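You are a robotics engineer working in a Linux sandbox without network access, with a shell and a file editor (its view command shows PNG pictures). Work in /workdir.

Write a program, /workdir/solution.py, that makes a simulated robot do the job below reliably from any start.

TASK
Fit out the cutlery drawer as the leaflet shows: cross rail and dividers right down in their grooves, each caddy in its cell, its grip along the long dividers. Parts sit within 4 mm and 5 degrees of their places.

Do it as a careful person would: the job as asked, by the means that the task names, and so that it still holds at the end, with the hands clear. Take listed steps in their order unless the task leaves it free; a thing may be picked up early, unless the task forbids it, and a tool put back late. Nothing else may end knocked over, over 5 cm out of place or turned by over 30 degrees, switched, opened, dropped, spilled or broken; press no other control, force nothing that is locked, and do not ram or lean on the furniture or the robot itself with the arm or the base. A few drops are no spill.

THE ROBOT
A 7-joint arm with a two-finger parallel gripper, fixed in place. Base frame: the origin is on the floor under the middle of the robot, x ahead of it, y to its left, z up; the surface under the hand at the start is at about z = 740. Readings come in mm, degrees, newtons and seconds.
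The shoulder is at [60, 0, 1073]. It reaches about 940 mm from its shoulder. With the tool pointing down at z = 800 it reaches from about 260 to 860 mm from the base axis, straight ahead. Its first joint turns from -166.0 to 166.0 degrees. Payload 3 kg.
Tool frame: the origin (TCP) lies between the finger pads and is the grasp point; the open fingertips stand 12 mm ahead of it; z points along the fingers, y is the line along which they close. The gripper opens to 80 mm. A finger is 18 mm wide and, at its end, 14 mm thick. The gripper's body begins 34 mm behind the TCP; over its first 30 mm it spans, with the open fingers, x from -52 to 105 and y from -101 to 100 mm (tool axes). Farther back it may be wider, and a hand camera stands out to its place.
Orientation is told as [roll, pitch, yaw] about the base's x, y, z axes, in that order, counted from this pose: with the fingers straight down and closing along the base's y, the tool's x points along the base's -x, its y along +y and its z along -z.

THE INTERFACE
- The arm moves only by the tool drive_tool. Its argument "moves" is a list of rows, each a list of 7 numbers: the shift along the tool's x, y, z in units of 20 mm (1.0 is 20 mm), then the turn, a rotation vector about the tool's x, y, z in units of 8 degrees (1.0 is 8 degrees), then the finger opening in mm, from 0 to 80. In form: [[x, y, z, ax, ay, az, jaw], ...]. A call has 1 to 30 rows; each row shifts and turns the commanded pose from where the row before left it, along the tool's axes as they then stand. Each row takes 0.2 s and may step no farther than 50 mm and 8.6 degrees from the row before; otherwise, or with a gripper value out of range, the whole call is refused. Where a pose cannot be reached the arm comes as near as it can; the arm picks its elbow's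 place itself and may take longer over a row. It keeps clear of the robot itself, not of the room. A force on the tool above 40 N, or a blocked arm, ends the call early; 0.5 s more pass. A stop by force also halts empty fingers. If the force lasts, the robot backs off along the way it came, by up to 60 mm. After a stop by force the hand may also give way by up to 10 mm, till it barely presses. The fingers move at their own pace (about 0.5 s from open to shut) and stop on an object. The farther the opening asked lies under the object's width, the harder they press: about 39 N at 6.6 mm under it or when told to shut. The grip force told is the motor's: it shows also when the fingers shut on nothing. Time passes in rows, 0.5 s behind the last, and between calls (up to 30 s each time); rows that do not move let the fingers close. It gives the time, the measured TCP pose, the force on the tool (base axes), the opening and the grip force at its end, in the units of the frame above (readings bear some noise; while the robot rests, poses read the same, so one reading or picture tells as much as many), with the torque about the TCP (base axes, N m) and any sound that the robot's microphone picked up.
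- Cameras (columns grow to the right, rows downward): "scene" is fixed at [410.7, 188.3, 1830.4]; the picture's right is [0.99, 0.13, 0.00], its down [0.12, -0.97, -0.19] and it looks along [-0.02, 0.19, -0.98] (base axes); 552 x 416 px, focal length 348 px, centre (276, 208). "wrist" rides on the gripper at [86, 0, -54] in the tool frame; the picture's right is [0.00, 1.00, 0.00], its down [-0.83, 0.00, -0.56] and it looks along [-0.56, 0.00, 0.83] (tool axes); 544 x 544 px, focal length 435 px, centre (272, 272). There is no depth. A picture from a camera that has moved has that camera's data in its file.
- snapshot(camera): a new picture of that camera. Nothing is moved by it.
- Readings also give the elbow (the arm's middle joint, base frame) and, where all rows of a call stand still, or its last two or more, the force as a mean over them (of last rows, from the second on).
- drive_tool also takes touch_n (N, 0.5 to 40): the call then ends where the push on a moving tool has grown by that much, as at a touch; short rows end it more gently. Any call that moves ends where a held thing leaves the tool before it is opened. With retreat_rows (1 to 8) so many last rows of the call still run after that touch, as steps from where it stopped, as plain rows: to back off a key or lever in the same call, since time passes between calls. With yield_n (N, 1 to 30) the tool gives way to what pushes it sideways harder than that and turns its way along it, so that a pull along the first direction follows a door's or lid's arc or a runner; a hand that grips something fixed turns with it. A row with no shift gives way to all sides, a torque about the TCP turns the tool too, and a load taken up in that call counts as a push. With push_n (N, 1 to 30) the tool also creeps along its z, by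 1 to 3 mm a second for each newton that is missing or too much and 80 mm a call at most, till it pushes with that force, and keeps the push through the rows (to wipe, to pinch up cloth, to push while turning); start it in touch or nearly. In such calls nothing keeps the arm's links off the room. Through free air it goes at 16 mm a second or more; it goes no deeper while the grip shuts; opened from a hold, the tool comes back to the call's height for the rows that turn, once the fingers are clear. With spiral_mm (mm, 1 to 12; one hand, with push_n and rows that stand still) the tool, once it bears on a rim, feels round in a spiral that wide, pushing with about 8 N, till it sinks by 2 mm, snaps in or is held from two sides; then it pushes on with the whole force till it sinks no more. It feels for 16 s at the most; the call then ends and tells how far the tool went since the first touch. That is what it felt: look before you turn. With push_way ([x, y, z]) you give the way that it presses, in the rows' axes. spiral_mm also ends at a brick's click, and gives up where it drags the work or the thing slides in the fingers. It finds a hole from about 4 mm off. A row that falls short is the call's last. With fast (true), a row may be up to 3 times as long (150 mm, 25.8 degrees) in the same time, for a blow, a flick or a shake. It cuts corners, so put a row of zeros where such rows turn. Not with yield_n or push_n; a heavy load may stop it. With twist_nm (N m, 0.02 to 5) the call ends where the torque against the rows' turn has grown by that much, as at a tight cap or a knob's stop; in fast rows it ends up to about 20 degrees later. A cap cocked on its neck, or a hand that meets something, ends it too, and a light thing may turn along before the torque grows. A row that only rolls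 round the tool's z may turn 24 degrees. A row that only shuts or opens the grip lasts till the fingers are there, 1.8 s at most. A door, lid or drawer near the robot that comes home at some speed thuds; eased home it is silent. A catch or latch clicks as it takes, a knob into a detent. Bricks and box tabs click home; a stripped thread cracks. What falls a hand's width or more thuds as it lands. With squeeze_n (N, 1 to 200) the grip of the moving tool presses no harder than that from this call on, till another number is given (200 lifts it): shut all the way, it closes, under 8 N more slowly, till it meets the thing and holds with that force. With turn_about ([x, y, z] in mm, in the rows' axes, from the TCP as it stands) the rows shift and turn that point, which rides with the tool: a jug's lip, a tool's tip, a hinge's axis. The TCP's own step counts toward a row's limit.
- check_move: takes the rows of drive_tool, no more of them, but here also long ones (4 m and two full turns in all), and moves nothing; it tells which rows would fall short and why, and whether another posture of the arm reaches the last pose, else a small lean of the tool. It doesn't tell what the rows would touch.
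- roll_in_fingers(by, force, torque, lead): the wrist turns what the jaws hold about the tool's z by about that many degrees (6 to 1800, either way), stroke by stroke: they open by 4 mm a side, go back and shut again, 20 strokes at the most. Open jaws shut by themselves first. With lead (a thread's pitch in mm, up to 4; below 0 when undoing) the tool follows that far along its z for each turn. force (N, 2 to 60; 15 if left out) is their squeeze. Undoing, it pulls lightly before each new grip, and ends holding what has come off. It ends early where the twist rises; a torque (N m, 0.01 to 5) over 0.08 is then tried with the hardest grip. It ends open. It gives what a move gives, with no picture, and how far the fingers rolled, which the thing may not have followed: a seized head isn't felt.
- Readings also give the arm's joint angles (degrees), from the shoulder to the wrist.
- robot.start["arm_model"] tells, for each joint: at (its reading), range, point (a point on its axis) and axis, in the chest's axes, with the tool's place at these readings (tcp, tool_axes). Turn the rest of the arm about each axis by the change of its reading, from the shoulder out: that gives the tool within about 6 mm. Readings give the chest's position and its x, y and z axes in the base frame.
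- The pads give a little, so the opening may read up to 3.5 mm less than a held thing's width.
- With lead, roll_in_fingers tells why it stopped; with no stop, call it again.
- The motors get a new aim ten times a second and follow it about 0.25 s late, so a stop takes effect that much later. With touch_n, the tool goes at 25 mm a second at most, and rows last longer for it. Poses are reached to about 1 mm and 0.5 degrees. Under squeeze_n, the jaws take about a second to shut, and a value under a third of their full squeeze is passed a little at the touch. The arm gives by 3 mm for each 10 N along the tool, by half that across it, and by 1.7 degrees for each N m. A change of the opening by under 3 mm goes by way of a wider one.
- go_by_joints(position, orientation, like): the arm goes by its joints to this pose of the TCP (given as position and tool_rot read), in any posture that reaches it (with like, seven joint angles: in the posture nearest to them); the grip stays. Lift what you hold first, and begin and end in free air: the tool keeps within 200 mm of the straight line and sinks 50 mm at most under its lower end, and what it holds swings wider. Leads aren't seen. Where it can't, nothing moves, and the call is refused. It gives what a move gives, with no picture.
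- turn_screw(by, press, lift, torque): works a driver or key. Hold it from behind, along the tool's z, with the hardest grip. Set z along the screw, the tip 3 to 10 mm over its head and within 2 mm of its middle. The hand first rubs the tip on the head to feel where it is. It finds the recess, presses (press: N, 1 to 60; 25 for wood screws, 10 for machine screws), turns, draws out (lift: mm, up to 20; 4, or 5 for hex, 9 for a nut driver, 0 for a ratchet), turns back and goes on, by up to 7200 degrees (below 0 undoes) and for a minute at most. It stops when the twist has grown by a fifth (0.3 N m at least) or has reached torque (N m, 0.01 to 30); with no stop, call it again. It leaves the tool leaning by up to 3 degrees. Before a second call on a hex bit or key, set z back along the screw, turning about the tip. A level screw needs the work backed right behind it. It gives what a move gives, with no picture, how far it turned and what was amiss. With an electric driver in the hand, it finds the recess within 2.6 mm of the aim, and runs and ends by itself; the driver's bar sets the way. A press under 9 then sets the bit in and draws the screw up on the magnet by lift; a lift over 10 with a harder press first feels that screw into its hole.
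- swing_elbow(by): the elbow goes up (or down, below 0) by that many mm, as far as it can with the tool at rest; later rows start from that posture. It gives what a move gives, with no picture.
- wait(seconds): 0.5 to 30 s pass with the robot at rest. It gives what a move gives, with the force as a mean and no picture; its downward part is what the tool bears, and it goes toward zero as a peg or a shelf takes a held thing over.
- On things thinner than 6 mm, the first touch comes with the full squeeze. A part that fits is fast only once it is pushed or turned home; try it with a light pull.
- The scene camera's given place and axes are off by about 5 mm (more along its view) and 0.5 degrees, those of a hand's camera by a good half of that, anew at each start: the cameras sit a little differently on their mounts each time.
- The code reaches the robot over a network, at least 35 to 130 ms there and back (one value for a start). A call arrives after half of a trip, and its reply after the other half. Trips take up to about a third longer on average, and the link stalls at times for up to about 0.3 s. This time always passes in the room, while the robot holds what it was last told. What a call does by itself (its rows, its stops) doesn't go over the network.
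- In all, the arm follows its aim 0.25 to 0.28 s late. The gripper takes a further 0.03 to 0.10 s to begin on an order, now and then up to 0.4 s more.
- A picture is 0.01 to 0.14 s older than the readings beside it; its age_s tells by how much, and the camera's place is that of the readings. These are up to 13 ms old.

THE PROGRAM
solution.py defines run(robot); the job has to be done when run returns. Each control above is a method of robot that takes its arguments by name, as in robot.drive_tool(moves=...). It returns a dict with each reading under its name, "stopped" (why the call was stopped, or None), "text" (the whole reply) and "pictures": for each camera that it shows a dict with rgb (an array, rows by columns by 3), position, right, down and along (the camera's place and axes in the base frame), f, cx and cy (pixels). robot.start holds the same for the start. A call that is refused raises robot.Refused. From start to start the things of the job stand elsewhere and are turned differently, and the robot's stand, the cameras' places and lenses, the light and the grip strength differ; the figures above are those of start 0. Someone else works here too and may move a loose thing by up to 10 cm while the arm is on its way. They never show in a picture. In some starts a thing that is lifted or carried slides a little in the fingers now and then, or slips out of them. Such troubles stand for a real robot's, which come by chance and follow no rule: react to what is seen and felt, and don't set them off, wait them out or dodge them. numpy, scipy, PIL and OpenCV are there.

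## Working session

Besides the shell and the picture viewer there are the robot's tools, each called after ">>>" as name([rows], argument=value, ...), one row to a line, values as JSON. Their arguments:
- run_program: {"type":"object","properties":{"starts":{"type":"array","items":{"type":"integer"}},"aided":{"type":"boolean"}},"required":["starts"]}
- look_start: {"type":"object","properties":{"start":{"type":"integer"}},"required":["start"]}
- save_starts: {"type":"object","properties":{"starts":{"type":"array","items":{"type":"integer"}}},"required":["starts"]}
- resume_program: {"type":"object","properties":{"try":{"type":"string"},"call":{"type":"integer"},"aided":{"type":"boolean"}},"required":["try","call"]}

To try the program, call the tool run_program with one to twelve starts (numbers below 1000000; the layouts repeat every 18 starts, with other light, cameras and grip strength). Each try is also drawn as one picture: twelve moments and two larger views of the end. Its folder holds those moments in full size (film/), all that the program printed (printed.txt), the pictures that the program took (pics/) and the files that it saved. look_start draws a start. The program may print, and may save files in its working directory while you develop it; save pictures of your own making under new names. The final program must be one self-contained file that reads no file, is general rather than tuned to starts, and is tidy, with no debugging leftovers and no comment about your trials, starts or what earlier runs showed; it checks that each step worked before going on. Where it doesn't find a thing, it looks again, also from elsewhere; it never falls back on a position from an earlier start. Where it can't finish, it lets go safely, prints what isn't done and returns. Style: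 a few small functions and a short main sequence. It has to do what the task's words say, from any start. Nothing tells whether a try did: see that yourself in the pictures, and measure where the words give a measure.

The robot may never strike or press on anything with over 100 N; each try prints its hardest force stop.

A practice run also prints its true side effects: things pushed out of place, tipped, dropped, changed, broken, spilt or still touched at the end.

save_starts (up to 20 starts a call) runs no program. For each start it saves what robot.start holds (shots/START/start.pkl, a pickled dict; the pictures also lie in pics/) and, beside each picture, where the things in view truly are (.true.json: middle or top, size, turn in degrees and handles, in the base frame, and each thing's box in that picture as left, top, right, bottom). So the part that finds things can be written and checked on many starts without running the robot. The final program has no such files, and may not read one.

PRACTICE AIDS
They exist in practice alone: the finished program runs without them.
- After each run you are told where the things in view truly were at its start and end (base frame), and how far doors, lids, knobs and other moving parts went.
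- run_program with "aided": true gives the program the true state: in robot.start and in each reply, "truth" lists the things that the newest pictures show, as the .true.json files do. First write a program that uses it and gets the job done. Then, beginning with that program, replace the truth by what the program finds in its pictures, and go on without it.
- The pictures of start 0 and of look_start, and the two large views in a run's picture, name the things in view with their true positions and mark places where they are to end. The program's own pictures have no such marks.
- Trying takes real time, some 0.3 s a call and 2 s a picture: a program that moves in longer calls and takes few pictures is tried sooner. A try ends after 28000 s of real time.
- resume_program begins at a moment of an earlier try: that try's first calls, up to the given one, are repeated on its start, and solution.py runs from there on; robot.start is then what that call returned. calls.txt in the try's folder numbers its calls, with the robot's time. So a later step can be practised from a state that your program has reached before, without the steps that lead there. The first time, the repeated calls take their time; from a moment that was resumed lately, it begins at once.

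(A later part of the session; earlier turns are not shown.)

>>> resume_program(try="008_start4", call=27, aided=true)

```text
start 4: the program ran to its end; ended at 141 s after 48 calls; force stops 0; side effects: cd rail is still touched; picture: runs/010_start4/film.png
truly, at the start (base frame, mm): cutlery drawer box middle [299.0, 410.0, 782.0], turned -44.0 degrees; notched cross rail middle [109.0, 551.0, 774.0], turned 44.0 degrees; long divider middle [4.0, 658.0, 774.0], turned 44.0 degrees; long divider middle [39.0, 622.0, 774.0], turned 44.0 degrees; long divider middle [74.0, 586.0, 774.0], turned 44.0 degrees; short divider middle [425.0, 121.0, 774.0], turned 46.0 degrees; short divider middle [483.0, 66.0, 774.0], turned 46.0 degrees; green caddy middle [511.0, 206.0, 775.0], turned 135.0 degrees; white caddy middle [654.0, 91.0, 772.0], turned 36.0 degrees; white caddy middle [497.0, 294.0, 775.0], turned -50.0 degrees; green caddy middle [653.0, 213.0, 775.0], turned 62.0 degrees; cutlery drawer parts board middle [527.0, 169.0, 752.0], turned -44.0 degrees
truly, at the end (base frame, mm): cutlery drawer box middle [299.0, 410.0, 782.0], turned -44.0 degrees; notched cross rail middle [363.0, 475.0, 838.0], turned -44.0 degrees; long divider middle [4.0, 658.0, 774.0], turned 44.0 degrees; long divider middle [39.0, 622.0, 774.0], turned 44.0 degrees; long divider middle [74.0, 586.0, 774.0], turned 44.0 degrees; green caddy middle [511.0, 206.0, 775.0], turned 135.0 degrees; white caddy middle [654.0, 91.0, 772.0], turned 36.0 degrees; white caddy middle [497.0, 294.0, 775.0], turned -50.0 degrees; green caddy middle [653.0, 213.0, 775.0], turned 62.0 degrees; cutlery drawer leaflet middle [586.0, 657.0, 873.0], turned -53.0 degrees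; cutlery drawer parts board middle [57.0, 604.0, 752.0], turned -46.0 degrees; cutlery drawer parts board middle [527.0, 169.0, 752.0], turned -44.0 degrees
-- 0 1.5 0 [ 0.5  1.4 51.4 -0.3  0.2 -0.2]
   r 1 [-0.1  1.3 47.1 -0.5  0.2 -0.1] F [-0.3 -2.3  1.7] M [-1.4 -0.5 -0.3] 
   r 1.5 [ 0.2  1.1 39.9 -0.5  0.2 -0.1] F [ 0.3 -2.3  0.2] M [-0.6  0.1 -0.1] 
   grip 0.96 [ 1.  -0.2  0.5 -0.  -0.8  0. ] drawer [-0.1  0.1  0.   0.   0.  -0.1]
-- 1.5 0 0 [ 1.2 -0.1 50.8  0.1 -0.7 -0.2]
   r 1 [ 1.6  0.2 46.9  0.1 -1.5 -0.3] F [-0.2 -1.6  2.2] M [-0.1 -3.9 -0.7] 
   r 1.5 [ 1.9 -0.4 45.3  0.1 -1.4 -0.4] F [ 1.4 -0.5  2.4] M [-0.4 -3.8 -1. ] 
   grip 0.85 [ 2.  -0.2  0.6 -0.  -2.1 -0. ] drawer [-0.2  0.2  0.   0.   0.  -0. ]
-- -1.5 -1.2 0 [-1.  -0.7 47.9  0.2  0.   0. ]
   r 1 [-1.2 -0.8 37.4  0.2  0.   0. ] F [-0.3  1.5 -1.8] M [-0.1 -0.5 -0.9] 
   grip 0.86 [ 2.2 -0.2  0.5  0.  -2.2 -0.1] drawer [-0.3  0.2  0.   0.   0.  -0. ]
-- 0 0 0.7 [-0.3  0.4 47.6  0.  -0.4  0.5]
   r 1 [-0.8  0.4 45.9 -0.2 -0.4  0.4] F [-2.8 -0.9  1.7] M [-0.  -2.5 -2.4] 
   grip 0.87 [ 2.5 -0.2  0.5  0.  -2.4 -0.1] drawer [-0.2  0.2  0.   0.   0.  -0. ]
-- 1.2 1 -0.5 [ 1.9  0.9 49.9  0.2 -0.  -0.1]
   r 1 [ 1.6  0.7 46.5  0.2 -0.4 -0.2] F [-1.5 -0.4  2. ] M [ 0.  -3.6 -0.2] 
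   r 1.5 [ 1.5  0.7 45.2  0.2 -0.3 -0.2] F [-0.3 -0.3  1.1] M [-0.1 -2.9  0.2] 
   grip 0.89 [ 3.  -0.2  1.2 -0.  -3.5 -0. ] drawer [-0.2  0.1  0.   0.   0.  -0.1]
-- 0 -2 0 [ 1.  -2.  56.9 -0.1  0.2 -0.3]
   r 1 [ 0.9 -2.6 54.8 -0.2 -0.1 -0.2] F [3.  0.  0.5] M [-0.4 -0.4  0.6] 
   r 1.5 [ 1.3 -1.7 48.3 -0.2  0.  -0.1] F [ 3.7 -0.8  1.5] M [-0.1  0.3  0.7] 
   r 2 [ 1.2 -2.5 43.9 -0.2 -0.6 -0.4] F [ 0.9 -0.4  1.4] M [-0.1 -3.5 -1.7] 
   grip 0.92 [ 3.3 -0.2  1.3  0.  -3.8 -0.1] drawer [-0.3  0.3  0.   0.   0.  -0.1]
```

```bash
cd /workdir; ls; ls dev runs src; cat src/a_vision.py
```

```text
dev
pics
runs
shots
solution.py
src
start0
tools_view.py
dev:
collect.py
common.py
exp.py
exp2.py
fit0.py
fit1.py
fit2.py
lib.py
m1.py
m2.py
m3.py
m4.py
mont.py
t_find.py
t_hand.py
t_scene.py

runs:
002_start1
003_start4
004_start4
005_start4
006_start4
007_start0
007_start12
007_start14
007_start2
007_start3
007_start7
008_start4
009_start4
010_start4

src:
a_vision.py
b_arm.py
c_find.py
d_job.py
"""Fit out the cutlery drawer: cross rail, long dividers, short dividers, caddies.

Every thing is a set of boxes whose edges are matched against the pictures.
Poses are 4x4 matrices in the base frame; units are mm, degrees and newtons.
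"""
import itertools

import cv2
import numpy as np
from scipy import fft
from scipy.spatial.transform import Rotation


# ---------------------------------------------------------------- poses

def pose(xyz=(0, 0, 0), yaw=0, pitch=0, roll=0):
    T = np.eye(4)
    T[:3, :3] = Rotation.from_euler("xyz", [roll, pitch, yaw], degrees=True).as_matrix()
    T[:3, 3] = xyz
    return T


def motion(v):
    """The pose(s) given by a shift and a rotation vector, six numbers each."""
    v = np.asarray(v, float)
    T = np.tile(np.eye(4), v.shape[:-1] + (1, 1))
    T[..., :3, :3] = Rotation.from_rotvec(v[..., 3:], degrees=True).as_matrix()
    T[..., :3, 3] = v[..., :3]
    return T


def offset(A, B):
    """The shift and rotation vector that take pose A to pose B, in A's axes."""
    T = inv(A) @ B
    return np.r_[T[:3, 3], Rotation.from_matrix(T[:3, :3]).as_rotvec(degrees=True)]


def apply(T, points):
    return points @ np.swapaxes(T[..., :3, :3], -1, -2) + T[..., None, :3, 3]


def heading(T):
    return np.degrees(np.arctan2(T[1, 0], T[0, 0]))


def raised(T, dz):
    return pose((0, 0, dz)) @ T


inv = np.linalg.inv
norm = np.linalg.norm
HALF_TURN = pose(yaw=180)


# ---------------------------------------------------------------- shapes

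class Shape:
    """Boxes (x0, x1, y0, y1, z0, z1), and points along the edges of their union."""

    def __init__(self, name, boxes, levels=(), ignore=None):
        self.name, self.levels = name, levels
        self.boxes = np.sort(np.array(boxes, float).reshape(-1, 3, 2)).transpose(0, 2, 1)
        self.low, self.high = self.boxes[:, 0].min(0), self.boxes[:, 1].max(0)
        samples = []
        for (lo, hi), axis, i, j in itertools.product(self.boxes, range(3), (0, 1), (0, 1)):
            count = max(3, int((hi - lo)[axis] / 3))
            for t in (np.arange(count) + 0.5) / count:
                samples.append([lo + (hi - lo) * np.roll([t, i, j], axis), np.eye(3)[axis]])
        points, along = np.array(samples).transpose(1, 0, 2)
        filled = sum(self.contains(points + i * np.roll(along, 1, 1) + j * np.roll(along, 2, 1))
                     for i in (-0.05, 0.05) for j in (-0.05, 0.05))
        keep = (filled % 2 == 1) & ~(ignore(*points.T) if ignore else np.False_)
        self.points, self.along = points[keep], along[keep]

    def contains(self, points):
        p = points[:, None]
        return ((p > self.boxes[:, 0]) & (p < self.boxes[:, 1])).all(2).any(1)

    def hides(self, points, eye):
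        """Which points are hidden from the eye by this shape, all in the shape's frame."""
        ray = (eye - points) / norm(eye - points, axis=1)[:, None] + 1e-9
        t = (self.boxes[None] - points[:, None, None]) / ray[:, None, None]
        return (t.max(2).min(2) - t.min(2).max(2).clip(0) > 0.3).any(1)


PITCH, RAIL_Y, SHORT_Y, CELL_Y = 66, 68, -40, 103     # the drawer's grid; its front is at -y
FLOOR, RIM, PANEL, BOARD = 8.5, 61.8, 84.5, 9         # heights over the table


def spans(end, gaps):
    """The stretches of -end..end that are left between 9 mm gaps."""
    return np.r_[-end, np.add.outer(gaps, [-4.5, 4.5]).ravel(), end].reshape(-1, 2)


def drawer_boxes():
    boxes = [(-140, 140, -146, 146, 0, FLOOR), (-147, 147, -164, -146, 0, PANEL)]
    for s in (-1, 1):
        boxes += [(132 * s, 140 * s, -146, 146, FLOOR, RIM), (-140, 140, 138 * s, 146 * s, FLOOR, RIM)]
        boxes += [(*x, 134.2 * s, 139 * s, FLOOR, RIM) for x in spans(132, [-PITCH, 0, PITCH])]
        boxes += [(128.2 * s, 133 * s, *y, FLOOR, RIM) for y in spans(138, [SHORT_Y, RAIL_Y])]
    return boxes


# A part's x runs along its length (a caddy's: along its grip); its origin is the middle of its foot.
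DRAWER = Shape("drawer", drawer_boxes(), (RIM, PANEL, FLOOR), lambda x, y, z: z < 3)
RAIL = Shape("cross rail", [(-131.2, 131.2, -4, 4, 0, 24.7)]
             + [(*x, -4, 4, 24.7, 50) for x in spans(131.2, [-PITCH, 0, PITCH])], (50,),
             lambda x, y, z: z < 17)
LONG = Shape("long divider", [(-137.2, 137.2, -2, 2, 25.5, 50), (-137.2, SHORT_Y - 4.5, -4, 4, 0, 50),
                              (SHORT_Y - 4.5, SHORT_Y + 4.5, -2, 2, 0, 50),
                              (SHORT_Y + 4.5, RAIL_Y - 4.7, -4, 4, 0, 50),
                              (RAIL_Y - 4.7, RAIL_Y + 4.7, -4, 4, 25.5, 50),
                              (RAIL_Y + 4.7, 137.2, -4, 4, 0, 50)], (50,), lambda x, y, z: z < 17)
SHORT = Shape("short divider", [(-30.2, 30.2, -4, 4, 0, 50)], (50,), lambda x, y, z: z < 17)
CADDY = Shape("caddy", [(-29.5, 29.5, -27.5, 27.5, 0, 2), (-26, 26, -2, 2, 2, 52)]
              + [(-29.5, 29.5, 25.5 * s, 27.5 * s, 0, 34) for s in (-1, 1)]
              + [(27.5 * s, 29.5 * s, -27.5, 27.5, 0, 34) for s in (-1, 1)], (34, 52),
              lambda x, y, z: (z < 20) | (abs(x) > 23) & (abs(y) > 21))


class Thing:
    def __init__(self, shape, T, colour=None):
        self.shape, self.T, self.colour = shape, T, colour


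# ---------------------------------------------------------------- pictures

def edge_field(image):
    """Edge strength (0 to 1) with the doubled angle of the edge's normal, as complex numbers."""
    gx, gy = (cv2.Sobel(image, cv2.CV_32F, *d, scale=1 / 8) for d in ((1, 0), (0, 1)))
    field = ((gx + 1j * gy) ** 2).sum(2)
    return field / (abs(field) + 0.15 ** 2)


def blurred(field, sigma):
    return cv2.GaussianBlur(field.real.copy(), (0, 0), sigma) + 1j * cv2.GaussianBlur(field.imag.copy(), (0, 0), sigma)


def sample(image, uv):
    uv = (uv - 0.5).astype(np.float32)
    return cv2.remap(image, uv[..., 0], uv[..., 1], cv2.INTER_CUBIC, borderMode=cv2.BORDER_REPLICATE)


class View:
    """A picture, its camera, the camera's error on its mount, and what rides in front of it."""

    def __init__(self, picture, mount=np.eye(4), riders=()):
        self.rgb = np.asarray(picture["rgb"], np.float32)
        self.image = cv2.GaussianBlur(np.sqrt(self.rgb * (100 / self.rgb.mean()) + 4), (0, 0), 0.7)
        self.f, self.centre = picture["f"], np.array([picture["cx"], picture["cy"]])
        self.stated = pose(picture["position"])
        self.stated[:3, :3] = Rotation.from_matrix(
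            np.array([picture["right"], picture["down"], picture["along"]]).T).as_matrix()
        self.T, self.riders = self.stated @ mount, list(riders)
        self.field = edge_field(self.image)

    def project(self, points, camera=None):
        p = apply(inv(self.T if camera is None else camera), points)
        return p[..., :2] / p[..., 2:].clip(1) * self.f + self.centre

    def sees(self, points, things=()):
        uv = self.project(points)
        seen = ((uv > 5) & (uv < np.array(self.rgb.shape[1::-1]) - 5)).all(1)
        for thing in [*self.riders, *things]:
            local = apply(inv(thing.T), np.vstack([points[seen], self.T[:3, 3]]))
            seen[seen] = ~thing.shape.hides(local[:-1], local[-1])
        return seen

    def edges_of(self, thing, others=()):
        """The thing's edge points that are in plain view, and a second point 1 mm along each edge."""
        a, b = thing.shape.points, thing.shape.points + thing.shape.along
        length = norm(self.project(apply(thing.T, b)) - self.project(apply(thing.T, a)), axis=1)
        scale = self.f / norm(apply(thing.T, a) - self.T[:3, 3], axis=1)
        seen = self.sees(apply(thing.T, a), [thing, *others]) & (length > 0.25 * scale)
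        return a[seen], b[seen]

    def trace(self, thing, others, reach):
        """Seeks the picture's edges within reach pixels of the thing's: points, pixels, normals, weights."""
        a, b = self.edges_of(thing, others)
        if not len(a):
            return a, np.zeros((0, 2)), np.zeros((0, 2)), np.zeros(0)
        uv = self.project(apply(thing.T, a))
        along = self.project(apply(thing.T, b)) - uv
        along /= norm(along, axis=1)[:, None]
        normal = along[:, ::-1] * [-1, 1]
        steps = np.arange(-reach - 1, reach + 1.1, 0.5)
        line = uv[:, None] + steps[:, None] * normal[:, None]
        profile = sum(sample(self.image, line + k * along[:, None]) for k in (-1.5, 0, 1.5)) / 3
        slope = norm(profile[:, 2:] - profile[:, :-2], axis=2)
        before, here, after, steps = slope[:, :-2], slope[:, 1:-1], slope[:, 2:], steps[2:-2]
        peaks = here * (here > before) * (here >= after) * (here > 0.12)
        best = np.arange(len(a)), (peaks * np.exp(-(steps / reach) ** 2)).argmax(1)
        shift = steps[best[1]] + ((after - before) / (8 * here - 4 * before - 4 * after).clip(1e-6))[best].clip(-1, 1)
        return a, uv + shift[:, None] * normal, normal, (peaks[best] / 0.5).clip(0, 1)


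# ---------------------------------------------------------------- matching

def scan(views, shape, foot, centre, radius, cell=1.5, count=6):
    """The likeliest level poses of a shape that stands at height foot within radius of centre."""
    size = fft.next_fast_len(int(2 * (radius + norm(shape.high[:2])) / cell))
    axis = (np.arange(size) - size // 2) * cell
    xy = np.stack(np.meshgrid(axis, axis), -1)
    layers = []
    for level in shape.levels:
        plane = np.dstack([xy + centre[:2], np.full((size, size), foot + level)])
        field, shown = 0, 0
        for view in views:
            seen = view.sees(plane[::4, ::4].reshape(-1, 3)).reshape(plane[::4, ::4].shape[:2])
            seen = seen.repeat(4, 0).repeat(4, 1)[:size, :size]
            field, shown = field + seen * edge_field(sample(view.image, view.project(plane))), shown + seen
        on_level = (abs(shape.points[:, 2] - level) < 0.1) & (shape.along[:, 2] == 0)
        layers.append((fft.fft2((field / shown.clip(1)).astype(np.complex64)),
                       shape.points[on_level, :2] @ [1, 1j], shape.along[on_level, :2] @ [1j, -1]))
    best, best_yaw = np.zeros((size, size)), np.zeros((size, size))
    for yaw in np.arange(0, 360 if shape is DRAWER else 180, min(5, np.degrees(1.5 * cell / shape.high[0]))):
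        turn, spectrum = np.exp(1j * np.radians(yaw)), 0
        for field, points, normals in layers:
            template, at = np.zeros((size, size), np.complex64), np.round(points * turn / cell)
            np.add.at(template, (at.imag.astype(int), at.real.astype(int)), (normals * turn) ** 2)
            spectrum = spectrum + field * fft.fft2(template).conj()
        score = fft.ifft2(spectrum).real
        best_yaw[score > best] = yaw
        best = np.maximum(best, score)
    peak = (best == cv2.dilate(best, np.ones((7, 7)))) & (best > 0) & (norm(xy, axis=2) < radius)
    order = np.argsort(-best[peak])[:count]
    return [pose((*(p + centre[:2]), foot), yaw) for p, yaw in zip(xy[peak][order], best_yaw[peak][order])]


def wander(views, thing, spread, others=(), blurs=(4, 3, 2, 1.5, 1, 1)):
    """Random search for a better pose, within about spread (mm, degrees) of the thing's."""
    rng, spread = np.random.default_rng(0), np.array(spread, float)
    pivot = pose((0, 0, thing.shape.levels[0]))
    for blur in blurs:
        steps = rng.normal(size=(500, 6)) * spread
        steps[0] = 0
        poses, score = thing.T @ pivot @ motion(steps) @ inv(pivot), np.zeros(len(steps))
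        for view in views:
            a, b = view.edges_of(thing, others)
            a, b = a[::len(a) // 150 + 1], b[::len(a) // 150 + 1]
            uv = view.project(apply(poses, a))
            along = (view.project(apply(poses, b)) - uv) @ [1, 1j]
            u, v = (uv.astype(int).clip(0, np.array(view.rgb.shape[1::-1]) - 1)).transpose(2, 0, 1)
            score -= (blurred(view.field, blur)[v, u] * np.exp(-2j * np.angle(along))).real.sum(1)
        order = np.argsort(-score)
        thing.T, spread = poses[order[0]], 0.4 * spread + 0.4 * steps[order[:15]].std(0)


def fit(views, thing, spread, others=(), reaches=(4, 3, 2, 2), mount_spread=None):
    """Least-squares fit of the thing's pose, and with mount_spread also of the camera's mount.

    Returns the share of the thing's visible edges that the pictures bear out.
    """
    start = thing.T
    spread = np.r_[spread, mount_spread or [1e-6] * 6]
    free = np.flatnonzero(spread > 1e-5)
    for reach in reaches:
        traces = [view.trace(thing, others, reach) for view in views]
        weight = np.concatenate([trace[3] for trace in traces])
        if len(weight) < 12:
            return 0

        def misses(x):
            T, shift = thing.T @ motion(x[:6]), motion(x[6:])
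            return np.concatenate([((view.project(apply(T, points), view.T @ shift) - uv) * normal).sum(1)
                                   for view, (points, uv, normal, _) in zip(views, traces)])

        x, miss = np.zeros(12), misses(np.zeros(12))
        J = np.array([(misses(0.01 * np.eye(12)[k]) - miss) / 0.01 for k in free]).T
        drift = np.r_[offset(start, thing.T), offset(views[0].stated, views[0].T)][free]
        for _ in range(6):
            w = weight / (1 + ((miss + J @ x[free]) / (reach / 4)) ** 2)
            x[free] = -np.linalg.solve(J.T * w @ J + np.diag(spread[free] ** -2.0),
                                       J.T * w @ miss + drift / spread[free] ** 2)
        thing.T = thing.T @ motion(x[:6])
        for view in views:
            view.T = view.T @ motion(x[6:])
    return np.mean((abs(miss + J @ x[free]) < 0.9) * np.sqrt(weight))
```

```bash
cd /workdir; cat src/b_arm.py src/c_find.py src/d_job.py
```

```text
# ---------------------------------------------------------------- the arm
# The hand's frame lies at the TCP and stands upright when the fingers point down:
# the wrist camera sits at its -x and looks towards its +x.

SHOULDER = np.array([60, 0, 1073])
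TOOL_AXES = np.array([-1, 1, -1, -1, 1, -1])
CAMERA = pose((-86.4, -0.2, 54.4), yaw=90, roll=145.84)
FINGER = Shape("finger", [(-11, 11, -1, 20, -13, 10), (-13, 13, 2, 32, 10, 45)])


class Trouble(Exception):
    """A step did not work."""


def angles(H):
    """Yaw, pitch and roll of a hand pose, the yaw told within the wrist's range."""
    roll, pitch, yaw = Rotation.from_matrix(H[:3, :3]).as_euler("xyz", degrees=True)
    middle = bearing(H[:3, 3]) + 45
    return np.array([middle + (yaw - middle + 180) % 360 - 180, pitch, roll])


def bearing(point):
    return np.degrees(np.arctan2(point[1] - SHOULDER[1], point[0] - SHOULDER[0]))


def reachable(H):
    up = H[:3, 2]
    arm = H[:3, 3] + 207 * up - SHOULDER
    stretch = np.hypot(arm @ up, norm(np.cross(arm, up)) - 88)
    return 300 < stretch < 704 and abs(angles(H)[0] - bearing(H[:3, 3]) - 45) < 156


class Arm:
    def __init__(self, robot):
        self.robot, self.jaw, self.mount, self.load = robot, 80, np.eye(4), None
        self.note(robot.start)

    def note(self, reading):
        self.H = pose(reading["position"], *reading["tool_rot"][::-1])
        self.force, self.torque = np.array(reading["ft_force"]), np.array(reading["wrist_torque"])
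        self.width, self.stopped = reading["gripper_width"], reading["stopped"]

    def drive(self, path, rest=2, **options):
        """Goes through a list of hand poses and rests; False if the robot stopped early."""
        rows = [offset(a, b) * TOOL_AXES / [20, 20, 20, 8, 8, 8] for a, b in zip([self.H, *path], path)]
        rows = [[*map(float, row), float(self.jaw)] for row in rows + [np.zeros(6)] * rest]
        for first in range(0, len(rows), 30):
            self.note(self.robot.drive_tool(moves=rows[first:first + 30], **options))
            if self.stopped:
                return False
        return True

    def move(self, H, step=45, **options):
        a, b = (np.r_[T[:3, 3], angles(T)] for T in (self.H, H))
        count = int(max(norm((b - a)[:3]) / step, norm((b - a)[3:]) / 7.5)) + 1
        return self.drive([pose(v[:3], *v[3:]) for v in np.linspace(a, b, count + 1)[1:]], **options)

    def go(self, H, exact=False, step=45):
        """Moves through free air."""
        for _ in range(4):
            if not self.move(H, step):
                raise Trouble(f"the arm was stopped: {self.stopped}")
            miss = offset(self.H, H)
            if norm(miss[:3]) < (1.1 if exact else 8) and norm(miss[3:]) < (0.5 if exact else 3):
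                return
        if norm(miss[:3]) > 8 or norm(miss[3:]) > 3:
            raise Trouble("the arm can't reach its aim")

    def snap(self):
        view = View(self.robot.snapshot(camera="wrist")["pictures"]["wrist"], self.mount)
        view.hand = view.stated @ inv(CAMERA)
        view.riders = [Thing(FINGER, view.hand @ pose(yaw=turn) @ pose((0, self.width / 2, 0))) for turn in (0, 180)]
        return view

    def look(self, point, distance, turn, slope):
        """A picture of a point from that far, heading turn degrees off the arm's own way and slope degrees down."""
        for share in np.linspace(1, 0, 11):
            aim = pose(point, bearing(point) + turn * share, pitch=slope * share + 35 * (1 - share) - 55.8)
            H = aim @ pose(-distance * CAMERA[:3, 2] - CAMERA[:3, 3])
            if reachable(H):
                break
        self.go(H)
        return self.snap()


# ---------------------------------------------------------------- finding things

def find_drawer(arm):
    """Finds the drawer and, from the same pictures, how the wrist camera sits on its mount."""
    scene = View(arm.robot.snapshot(camera="scene")["pictures"]["scene"])
    for guess in scan([scene], DRAWER, 740, SHOULDER, 900, cell=4, count=4):
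        middle = guess[:3, 3] + [0, 0, RIM / 2]
        views = [arm.look(middle, 400, 0, 85)]
        found = []
        for turn in (np.eye(4), HALF_TURN):
            drawer = Thing(DRAWER, guess @ turn)
            wander(views, drawer, [10, 10, 4, 0, 0, 1.5], blurs=(8, 6, 4, 3, 2, 1.5))
            found.append((fit(views, drawer, [5, 5, 5, 0, 0, 2]), drawer))
        quality, drawer = max(found, key=lambda pair: pair[0])
        print('drawer', [round(float(f[0]), 2) for f in found])
        if quality < 0.55:
            continue
        views += [arm.look(middle, *spot) for spot in ((330, -80, 65), (330, 0, 58), (330, 90, 60), (360, 175, 70))]
        quality = fit(views, drawer, [9, 9, 9, 0, 0, 3], reaches=(12, 8, 6, 4, 3, 2, 2),
                      mount_spread=[3, 3, 3, 0.3, 0.3, 0.3])
        arm.mount = inv(views[0].stated) @ views[0].T
        print('drawer', quality, drawer.T[:3, 3], heading(drawer.T), 'mount', offset(np.eye(4), arm.mount))
        if quality > 0.55:
            return drawer
    raise Trouble("the drawer isn't found")


def colour_of(views, thing):
    """Green, white or wood, going by the upper edges of the thing."""
    shape = thing.shape
    points = apply(thing.T, np.linspace([-20, 0, shape.high[2]], [20, 0, shape.high[2]], 20))
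    if shape is CADDY:
        points = np.vstack([points, *(apply(thing.T, np.linspace([-20, y, 34], [20, y, 34], 20)) for y in (-26.5, 26.5))])
    pixels = np.vstack([sample(view.rgb, view.project(points)[None])[0][view.sees(points)] for view in views])
    red, green, blue = np.median(pixels, 0) + 1 if len(pixels) else (1, 1, 1)
    thing.rgb = (red, green, blue)
    return "green" if green > 1.05 * red else "white" if blue > 0.68 * red else "wood"


def study(views, shape, T, others=()):
    """The part that best explains the pictures near pose T, and how well it does so."""
    if shape is CADDY:
        guesses = [(CADDY, T @ turn) for turn in (np.eye(4), pose(yaw=90))]
        spread, hold = [2, 2, 4, 6, 6, 3], [5, 5, 5, 8, 8, 5]
    else:
        guesses = [(SHORT, T)] if shape is SHORT else [(RAIL, T), (LONG, T), (LONG, T @ HALF_TURN)]
        spread, hold = [4, 1.5, 1, 0, 0, 30 / shape.high[0]], [5, 5, 2, 0.3, 0.3, 2]
    found = []
    for shape, T in guesses:
        part = Thing(shape, T)
        wander(views, part, spread, others, blurs=(2.5, 2, 1.5, 1, 1))
        part.quality = fit(views, part, hold, others, reaches=(3, 2, 2))
        found.append(part)
    part = max(found, key=lambda part: part.quality)
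    part.all = [round(float(p.quality), 2) for p in found]
    part.colour = colour_of(views, part)
    return part


def middle(thing):
    return apply(thing.T, (thing.shape.low + thing.shape.high)[None] / 2)[0]


def over_drawer(drawer, T, margin):
    x, y, _ = (inv(drawer.T) @ T)[:3, 3]
    return abs(x) < 140 + margin and -164 - margin < y < 146 + margin


def survey(views, shape, drawer, centre):
    """The parts of one shape that stand around a point outside the drawer."""
    found, tries = [], 0
    for T in scan(views, shape, drawer.T[2, 3] + (6 if shape is CADDY else BOARD), centre, 280, count=60):
        near = [apply(inv(part.T), T[None, :3, 3])[0] for part in found]
        if (over_drawer(drawer, T, 12) or any(abs(x) < 2 * shape.high[0] and abs(y) < 30 for x, y, _ in near)
                or (colour_of(views, Thing(shape, T)) == "wood") == (shape is CADDY)):
            continue
        part, tries = study(views, shape, T, [drawer, *found]), tries + 1
        if part.quality > (0.56 if shape is CADDY else 0.72):
            found.append(part)
        if tries - len(found) > 4:
            break
    return [part for part in found if part.shape is shape]


# ---------------------------------------------------------------- the job

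HAND = np.array([(x, y, 34) for x in range(-52, 53, 13) for y in np.linspace(-101, 101, 21)]
                + [(x, y, 34) for x in range(-105, -52, 13) for y in (-30, -15, 0, 15, 30)], float)
LANDMARKS = {RAIL: [-131, -PITCH, 0, PITCH, 131], LONG: [-137, SHORT_Y, 137], SHORT: [-30, 30], CADDY: [-26, 26]}


class Job:
    def __init__(self, arm):
        self.arm, self.drawer, self.placed, self.last_seen = arm, find_drawer(arm), [], {}

    def seek(self, shape):
        """Looks around the drawer, first where such a part was last seen."""
        sides = [(self.drawer.T @ pose((x, 0, 40)))[:3, 3] for x in (330, -330)]
        sides.sort(key=bearing, reverse=shape in (RAIL, LONG))
        for spot in sides:
            views = [self.arm.look(spot, 430, turn, 70) for turn in (-45, 45)]
            parts = survey(views, shape, self.drawer, spot)
            print(shape.name, [(p.colour, p.all, middle(p)) for p in parts])
            if parts:
                return min(parts, key=lambda part: norm(middle(part) - SHOULDER)), views
        raise Trouble(f"no {shape.name} is found")

    def grasp_for(self, part):
        shape, options = part.shape, []
        base = pose(apply(part.T, np.array([[0, 0, shape.high[2] - 6]]))[0], heading(part.T))
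        for turn, along, lean in itertools.product((0, 180), range(-100, 101, 4), (0, -4, 4, -8, 8, -12, 12)):
            marks = (np.array(LANDMARKS[shape]) - along) * np.cos(np.radians(turn))
            if abs(along) > shape.high[0] - 25 or abs(marks).min() < 15 or not ((-66 < marks) & (marks < -20)).any():
                continue
            H = base @ pose((along, 0, 0), turn, lean)
            cost = abs(along) / 8 + abs(lean) + abs(angles(H)[0] - bearing(H[:3, 3]) - 20) / 200
            options.append((cost, H))
        for _, H in sorted(options, key=lambda option: option[0]):
            if reachable(H) and reachable(raised(H, 100)):
                return H
        raise Trouble(f"the {shape.name} is out of reach")

    def pick(self, shape):
        arm = self.arm
        part, views = self.seek(shape)
        arm.jaw = 22 if shape is CADDY else 30
        arm.go(raised(self.grasp_for(part), 75))
        view = arm.snap()
        q = fit([*views, view], part, [3, 3, 3, 3, 3, 3] if shape is CADDY else [3, 3, 3, .3, .3, 2], [self.drawer])
        print('close', q, middle(part), heading(part.T))
        H = self.grasp_for(part)
        arm.go(raised(H, 25), exact=True)
        if not arm.move(H, touch_n=6):
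            raise Trouble("the hand met something")
        arm.jaw = 0
        arm.drive([], rest=3)
        print('grip', arm.width, arm.force, arm.torque, offset(H, arm.H))
        view = arm.snap()
        grip = inv(view.hand) @ part.T
        print('expected', offset(np.eye(4), grip))
        arm.go(raised(arm.H, 105), step=25)
        return part, grip
```

```bash
cd /workdir; cat dev/common.py dev/exp.py dev/exp2.py dev/mont.py; ls shots/0 shots/0/pics; cat shots/0/pics/000_scene.true.json | head -c 3000
```

```text
import sys,time,pickle,json,glob
src=''.join(open(f).read() for f in sorted(glob.glob('src/*.py')))
exec(compile(src,'solution','exec'))
np.set_printoptions(suppress=True,linewidth=220,precision=1)
def mkview(pic,width,mount):
    view=View(pic,mount);view.hand=view.stated@inv(CAMERA)
    view.riders=[Thing(FINGER,view.hand@pose(yaw=t)@pose((0,width/2,0))) for t in (0,180)]
    return view
def truth(s):
    seen={}
    for c in ('scene','wrist'):
        for t in json.load(open(f'shots/{s%18}/pics/000_{c}.true.json'))['things']: seen[(t['name'],tuple(t['centre']))]=t
    return list(seen.values())
from PIL import Image
def draw(view,things,sc=2):
    im=cv2.resize(np.clip(view.rgb*(120/view.rgb.mean()),0,255).astype(np.uint8),None,fx=sc,fy=sc,interpolation=cv2.INTER_CUBIC)
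    for th in things:
        a,uv,n,w=view.trace(th,[t for t in things if t is not th],2)
        p=view.project(apply(th.T,a));e=((p-uv)*n).sum(1)
        for (u,v),e,w in zip(p,e,w): cv2.circle(im,(int(u*sc),int(v*sc)),1,(0,0,255) if w==0 else (0,255,0) if abs(e)<.9 else (255,0,0),-1)
    return im

import pickle
np.set_printoptions(suppress=True,linewidth=200,precision=2)
def run(robot):
    log=[]
    class Rec:
        start=robot.start
        def __getattr__(s,k): return getattr(robot,k)
        def snapshot(s,camera):
            o=robot.snapshot(camera=camera); log.append((camera,o['pictures'][camera],arm.width,arm.H,o.get('truth'))); return o
    arm=Arm(Rec())
    try:
        job=Job(arm);drawer=job.drawer
        part,grip=job.pick(RAIL)
        slot=drawer.T@pose((0,RAIL_Y,FLOOR))
        H=min((slot@t@inv(grip) for t in (np.eye(4),HALF_TURN)),key=lambda H:abs(angles(H)[0]-angles(arm.H)[0]))
        arm.go(raised(H,220));arm.snap()
        arm.go(raised(H,65),exact=True);arm.snap()
        robot.snapshot(camera='scene')
    finally:
        pickle.dump((log,drawer.T,arm.mount,grip,H),open('log.pkl','wb'))

np.set_printoptions(suppress=True,linewidth=200,precision=1)
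DT=np.array([[0.7202374387909489, 0.6937276351449846, 0.0, 317.09226689828984], [-0.6937276351449851, 0.7202374387909488, 0.0, 427.67259428168774], [0.0, 0.0, 0.999999999999999, 739.8267241401325], [0.0, 0.0, 0.0, 1.0]])
def run(robot):
    arm=Arm(robot);arm.jaw=0;arm.mount=motion([-3.8,-1.5,-3.85,-.04,.02,-.05])
    grip=pose((15.4,-0.2,-43.8))
    slot=DT@pose((0,RAIL_Y,FLOOR))
    if abs(offset(slot,arm.H)[5])>90: slot=slot@HALF_TURN
    H=pose((-.9,.35,-.5))@slot@inv(grip)
    v=arm.snap();H=pose(arm.H[:3,3]-v.hand[:3,3])@slot@inv(grip)
    for dx,dy,dw in [(0,1.5,0),(1.5,0,0),(-1.5,-1.2,0),(0,0,.7),(1.2,1,-.5),(0,-2,0)]:
        arm.go(raised(H@pose((dx,dy,0),dw),57),exact=True)
        arm.move(raised(arm.H,-10),step=1.5,touch_n=3,rest=3)
        C=arm.H;print('--',dx,dy,dw,offset(H,C))
        for r in (1,1.5,2,2.5,3):
            if offset(H,arm.H)[2]<46: break
            C=arm.H;t0=robot.wait(seconds=.5)['time']
            arm.drive([C@pose((r*np.cos(a),r*np.sin(a),0)) for a in np.radians(np.arange(0,361,45))]+[C],rest=0,push_n=3)
            print('   r',r,offset(H,arm.H),'F',arm.H[:3,:3].T@arm.force,'M',10*arm.H[:3,:3].T@arm.torque,(arm.stopped or '')[:60])
        arm.move(raised(arm.H,64-offset(H,arm.H)[2]),step=10)
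        v=arm.snap();p=Thing(RAIL,v.hand@grip);q=fit([v],p,[3,3,3,.05,2,1],reaches=(30,20,12,8,4,3))
        d=Thing(DRAWER,DT);fit([v],d,[2,2,0,0,0,1],[p],reaches=(8,4,2,2))
        print('   grip',round(q,2),offset(grip,inv(v.hand)@p.T),'drawer',offset(DT,d.T))

import sys
from PIL import Image
out=sys.argv[1]; cols=int(sys.argv[2]); sc=float(sys.argv[3]); fs=sys.argv[4:]
ims=[Image.open(f).convert('RGB') for f in fs]
ims=[i.resize((int(i.width*sc),int(i.height*sc)),Image.LANCZOS) for i in ims]
W=max(i.width for i in ims);H=max(i.height for i in ims)
M=Image.new('RGB',(W*cols,H*((len(ims)+cols-1)//cols)))
for k,i in enumerate(ims): M.paste(i,((k%cols)*W,(k//cols)*H))
M.save(out)
shots/0:
pics
start.pkl

shots/0/pics:
000_scene.json
000_scene.png
000_scene.true.json
000_wrist.json
000_wrist.png
000_wrist.true.json
{"time_s": 0.0, "things": [{"name": "cutlery drawer box", "centre": [462.0, 476.0, 782.0], "size": [296.0, 342.0, 85.0], "yaw": -45.0, "tilt": 0, "foot_top_z": [740.0, 825.0], "box": [237, 115, 376, 249]}, {"name": "notched cross rail", "centre": [290.0, 646.0, 774.0], "size": [263.0, 8.0, 50.0], "yaw": 53.0, "tilt": 0, "foot_top_z": [749.0, 799.0], "box": [225, 95, 285, 157]}, {"name": "long divider", "centre": [170.0, 736.0, 774.0], "size": [275.0, 8.0, 50.0], "yaw": 53.0, "tilt": 0, "foot_top_z": [749.0, 799.0], "box": [190, 64, 254, 128]}, {"name": "long divider", "centre": [210.0, 706.0, 774.0], "size": [275.0, 8.0, 50.0], "yaw": 53.0, "tilt": 0, "foot_top_z": [749.0, 799.0], "box": [201, 74, 264, 138]}, {"name": "long divider", "centre": [250.0, 676.0, 774.0], "size": [275.0, 8.0, 50.0], "yaw": 53.0, "tilt": 0, "foot_top_z": [749.0, 799.0], "box": [212, 83, 275, 148]}, {"name": "short divider", "centre": [555.0, 204.0, 774.0], "size": [61.0, 8.0, 50.0],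 "yaw": 44.0, "tilt": 0, "foot_top_z": [749.0, 799.0], "box": [314, 268, 334, 282]}, {"name": "short divider", "centre": [611.0, 146.0, 774.0], "size": [61.0, 8.0, 50.0], "yaw": 44.0, "tilt": 0, "foot_top_z": [749.0, 799.0], "box": [331, 289, 351, 305]}, {"name": "green caddy", "centre": [669.0, 338.0, 775.0], "size": [55.0, 59.0, 52.0], "yaw": 175.0, "tilt": 0, "foot_top_z": [749.0, 801.0], "box": [354, 224, 377, 246]}, {"name": "white caddy", "centre": [726.0, 196.0, 775.0], "size": [55.0, 59.0, 52.0], "yaw": 82.0, "tilt": 0, "foot_top_z": [749.0, 801.0], "box": [368, 274, 393, 296]}, {"name": "white caddy", "centre": [760.0, 450.0, 766.0], "size": [55.0, 59.0, 52.0], "yaw": -161.0, "tilt": 0, "foot_top_z": [740.0, 792.0], "box": [385, 192, 408, 214]}, {"name": "green caddy", "centre": [829.0, 388.0, 766.0], "size": [55.0, 59.0, 52.0], "yaw": -144.0, "tilt": 0, "foot_top_z": [740.0, 792.0], "box": [404, 213, 431, 238]}, {"name": "cutlery drawer parts board", "centre": [659.0, 248.0, 752.0], "size": [250.0, 300.0, 25.0], "yaw": -46.0, "tilt": 0, "foot_top_z": [740.0, 765.0], "box": [294, 204, 421, 329]}]}
```

View /workdir/start0/pics/000_scene.png

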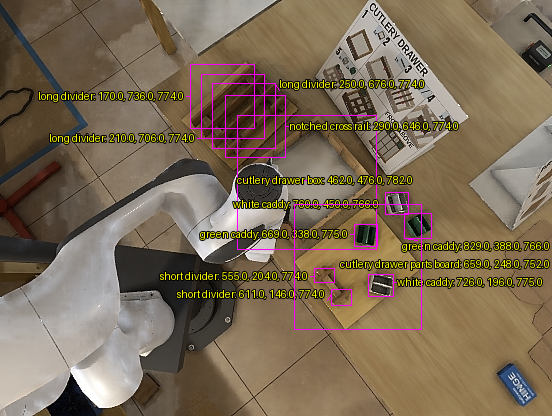

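View /workdir/start0/pics/000_wrist.png

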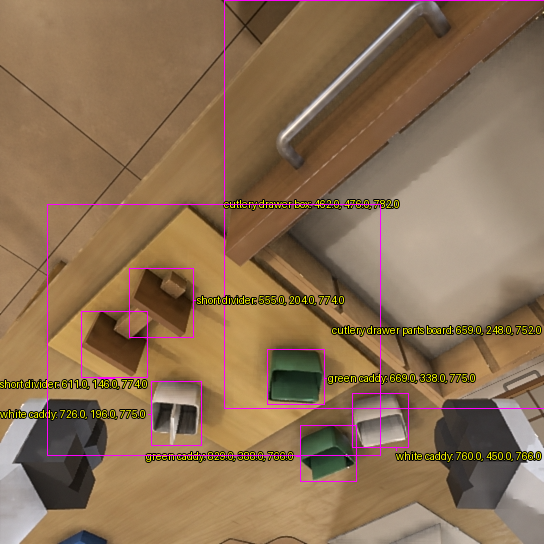

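```bash
cd /workdir; ls runs/008_start4 runs/008_start4/pics runs/010_start4; cat runs/008_start4/calls.txt | cut -c1-150; cat runs/010_start4/printed.txt; ls pics
```

```text
runs/008_start4:
calls.txt
film
film.png
log.pkl
pics
printed.txt
solution.py

runs/008_start4/pics:
000_scene.json
000_scene.png
000_wrist.json
000_wrist.png
001_scene.json
001_scene.png
004_wrist.json
004_wrist.png
006_wrist.json
006_wrist.png
009_wrist.json
009_wrist.png
011_wrist.json
011_wrist.png
014_wrist.json
014_wrist.png
017_wrist.json
017_wrist.png
019_wrist.json
019_wrist.png
022_wrist.json
022_wrist.png
028_wrist.json
028_wrist.png
032_wrist.json
032_wrist.png
035_wrist.json
035_wrist.png
036_scene.json
036_scene.png

runs/010_start4:
calls.txt
film
film.png
pics
printed.txt
solution.py
1 0.1 s snapshot
2 7.2 s drive_tool
3 7.3 s snapshot
4 12.1 s drive_tool
5 12.1 s snapshot
6 15.4 s drive_tool
7 15.5 s snapshot
8 19.2 s drive_tool
9 19.3 s snapshot
10 22.7 s drive_tool
11 22.8 s snapshot
12 30.5 s drive_tool
13 30.6 s snapshot
14 34.1 s drive_tool
15 34.1 s snapshot
16 54.1 s drive_tool
17 54.2 s snapshot
18 55.9 s drive_tool
19 57.1 s drive_tool
20 59.1 s drive_tool
21 60.5 s drive_tool
22 60.6 s snapshot
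23 62.6 s drive_tool
24 66.0 s drive_tool
25 66.1 s snapshot
26 68.0 s drive_tool
27 69.2 s drive_tool
28 69.3 s snapshot
29 69.4 s snapshot
-- 0 1.5 0 [ 0.5  1.4 51.4 -0.3  0.2 -0.2]
   r 1 [-0.1  1.3 47.1 -0.5  0.2 -0.1] F [-0.3 -2.3  1.7] M [-1.4 -0.5 -0.3] 
   r 1.5 [ 0.2  1.1 39.9 -0.5  0.2 -0.1] F [ 0.3 -2.3  0.2] M [-0.6  0.1 -0.1] 
   grip 0.96 [ 1.  -0.2  0.5 -0.  -0.8  0. ] drawer [-0.1  0.1  0.   0.   0.  -0.1]
-- 1.5 0 0 [ 1.2 -0.1 50.8  0.1 -0.7 -0.2]
   r 1 [ 1.6  0.2 46.9  0.1 -1.5 -0.3] F [-0.2 -1.6  2.2] M [-0.1 -3.9 -0.7] 
   r 1.5 [ 1.9 -0.4 45.3  0.1 -1.4 -0.4] F [ 1.4 -0.5  2.4] M [-0.4 -3.8 -1. ] 
   grip 0.85 [ 2.  -0.2  0.6 -0.  -2.1 -0. ] drawer [-0.2  0.2  0.   0.   0.  -0. ]
-- -1.5 -1.2 0 [-1.  -0.7 47.9  0.2  0.   0. ]
   r 1 [-1.2 -0.8 37.4  0.2  0.   0. ] F [-0.3  1.5 -1.8] M [-0.1 -0.5 -0.9] 
   grip 0.86 [ 2.2 -0.2  0.5  0.  -2.2 -0.1] drawer [-0.3  0.2  0.   0.   0.  -0. ]
-- 0 0 0.7 [-0.3  0.4 47.6  0.  -0.4  0.5]
   r 1 [-0.8  0.4 45.9 -0.2 -0.4  0.4] F [-2.8 -0.9  1.7] M [-0.  -2.5 -2.4] 
   grip 0.87 [ 2.5 -0.2  0.5  0.  -2.4 -0.1] drawer [-0.2  0.2  0.   0.   0.  -0. ]
-- 1.2 1 -0.5 [ 1.9  0.9 49.9  0.2 -0.  -0.1]
   r 1 [ 1.6  0.7 46.5  0.2 -0.4 -0.2] F [-1.5 -0.4  2. ] M [ 0.  -3.6 -0.2] 
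   r 1.5 [ 1.5  0.7 45.2  0.2 -0.3 -0.2] F [-0.3 -0.3  1.1] M [-0.1 -2.9  0.2] 
   grip 0.89 [ 3.  -0.2  1.2 -0.  -3.5 -0. ] drawer [-0.2  0.1  0.   0.   0.  -0.1]
-- 0 -2 0 [ 1.  -2.  56.9 -0.1  0.2 -0.3]
   r 1 [ 0.9 -2.6 54.8 -0.2 -0.1 -0.2] F [3.  0.  0.5] M [-0.4 -0.4  0.6] 
   r 1.5 [ 1.3 -1.7 48.3 -0.2  0.  -0.1] F [ 3.7 -0.8  1.5] M [-0.1  0.3  0.7] 
   r 2 [ 1.2 -2.5 43.9 -0.2 -0.6 -0.4] F [ 0.9 -0.4  1.4] M [-0.1 -3.5 -1.7] 
   grip 0.92 [ 3.3 -0.2  1.3  0.  -3.8 -0.1] drawer [-0.3  0.3  0.   0.   0.  -0.1]
a.png
b.png
m0.png
m1.png
m2.png
```

```bash
cd /workdir; python3 dev/mont.py pics/m0.png 2 1.4 runs/008_start4/pics/022_wrist.png runs/008_start4/pics/028_wrist.png runs/008_start4/pics/032_wrist.png runs/008_start4/pics/035_wrist.png
```

```text
(no output)
```

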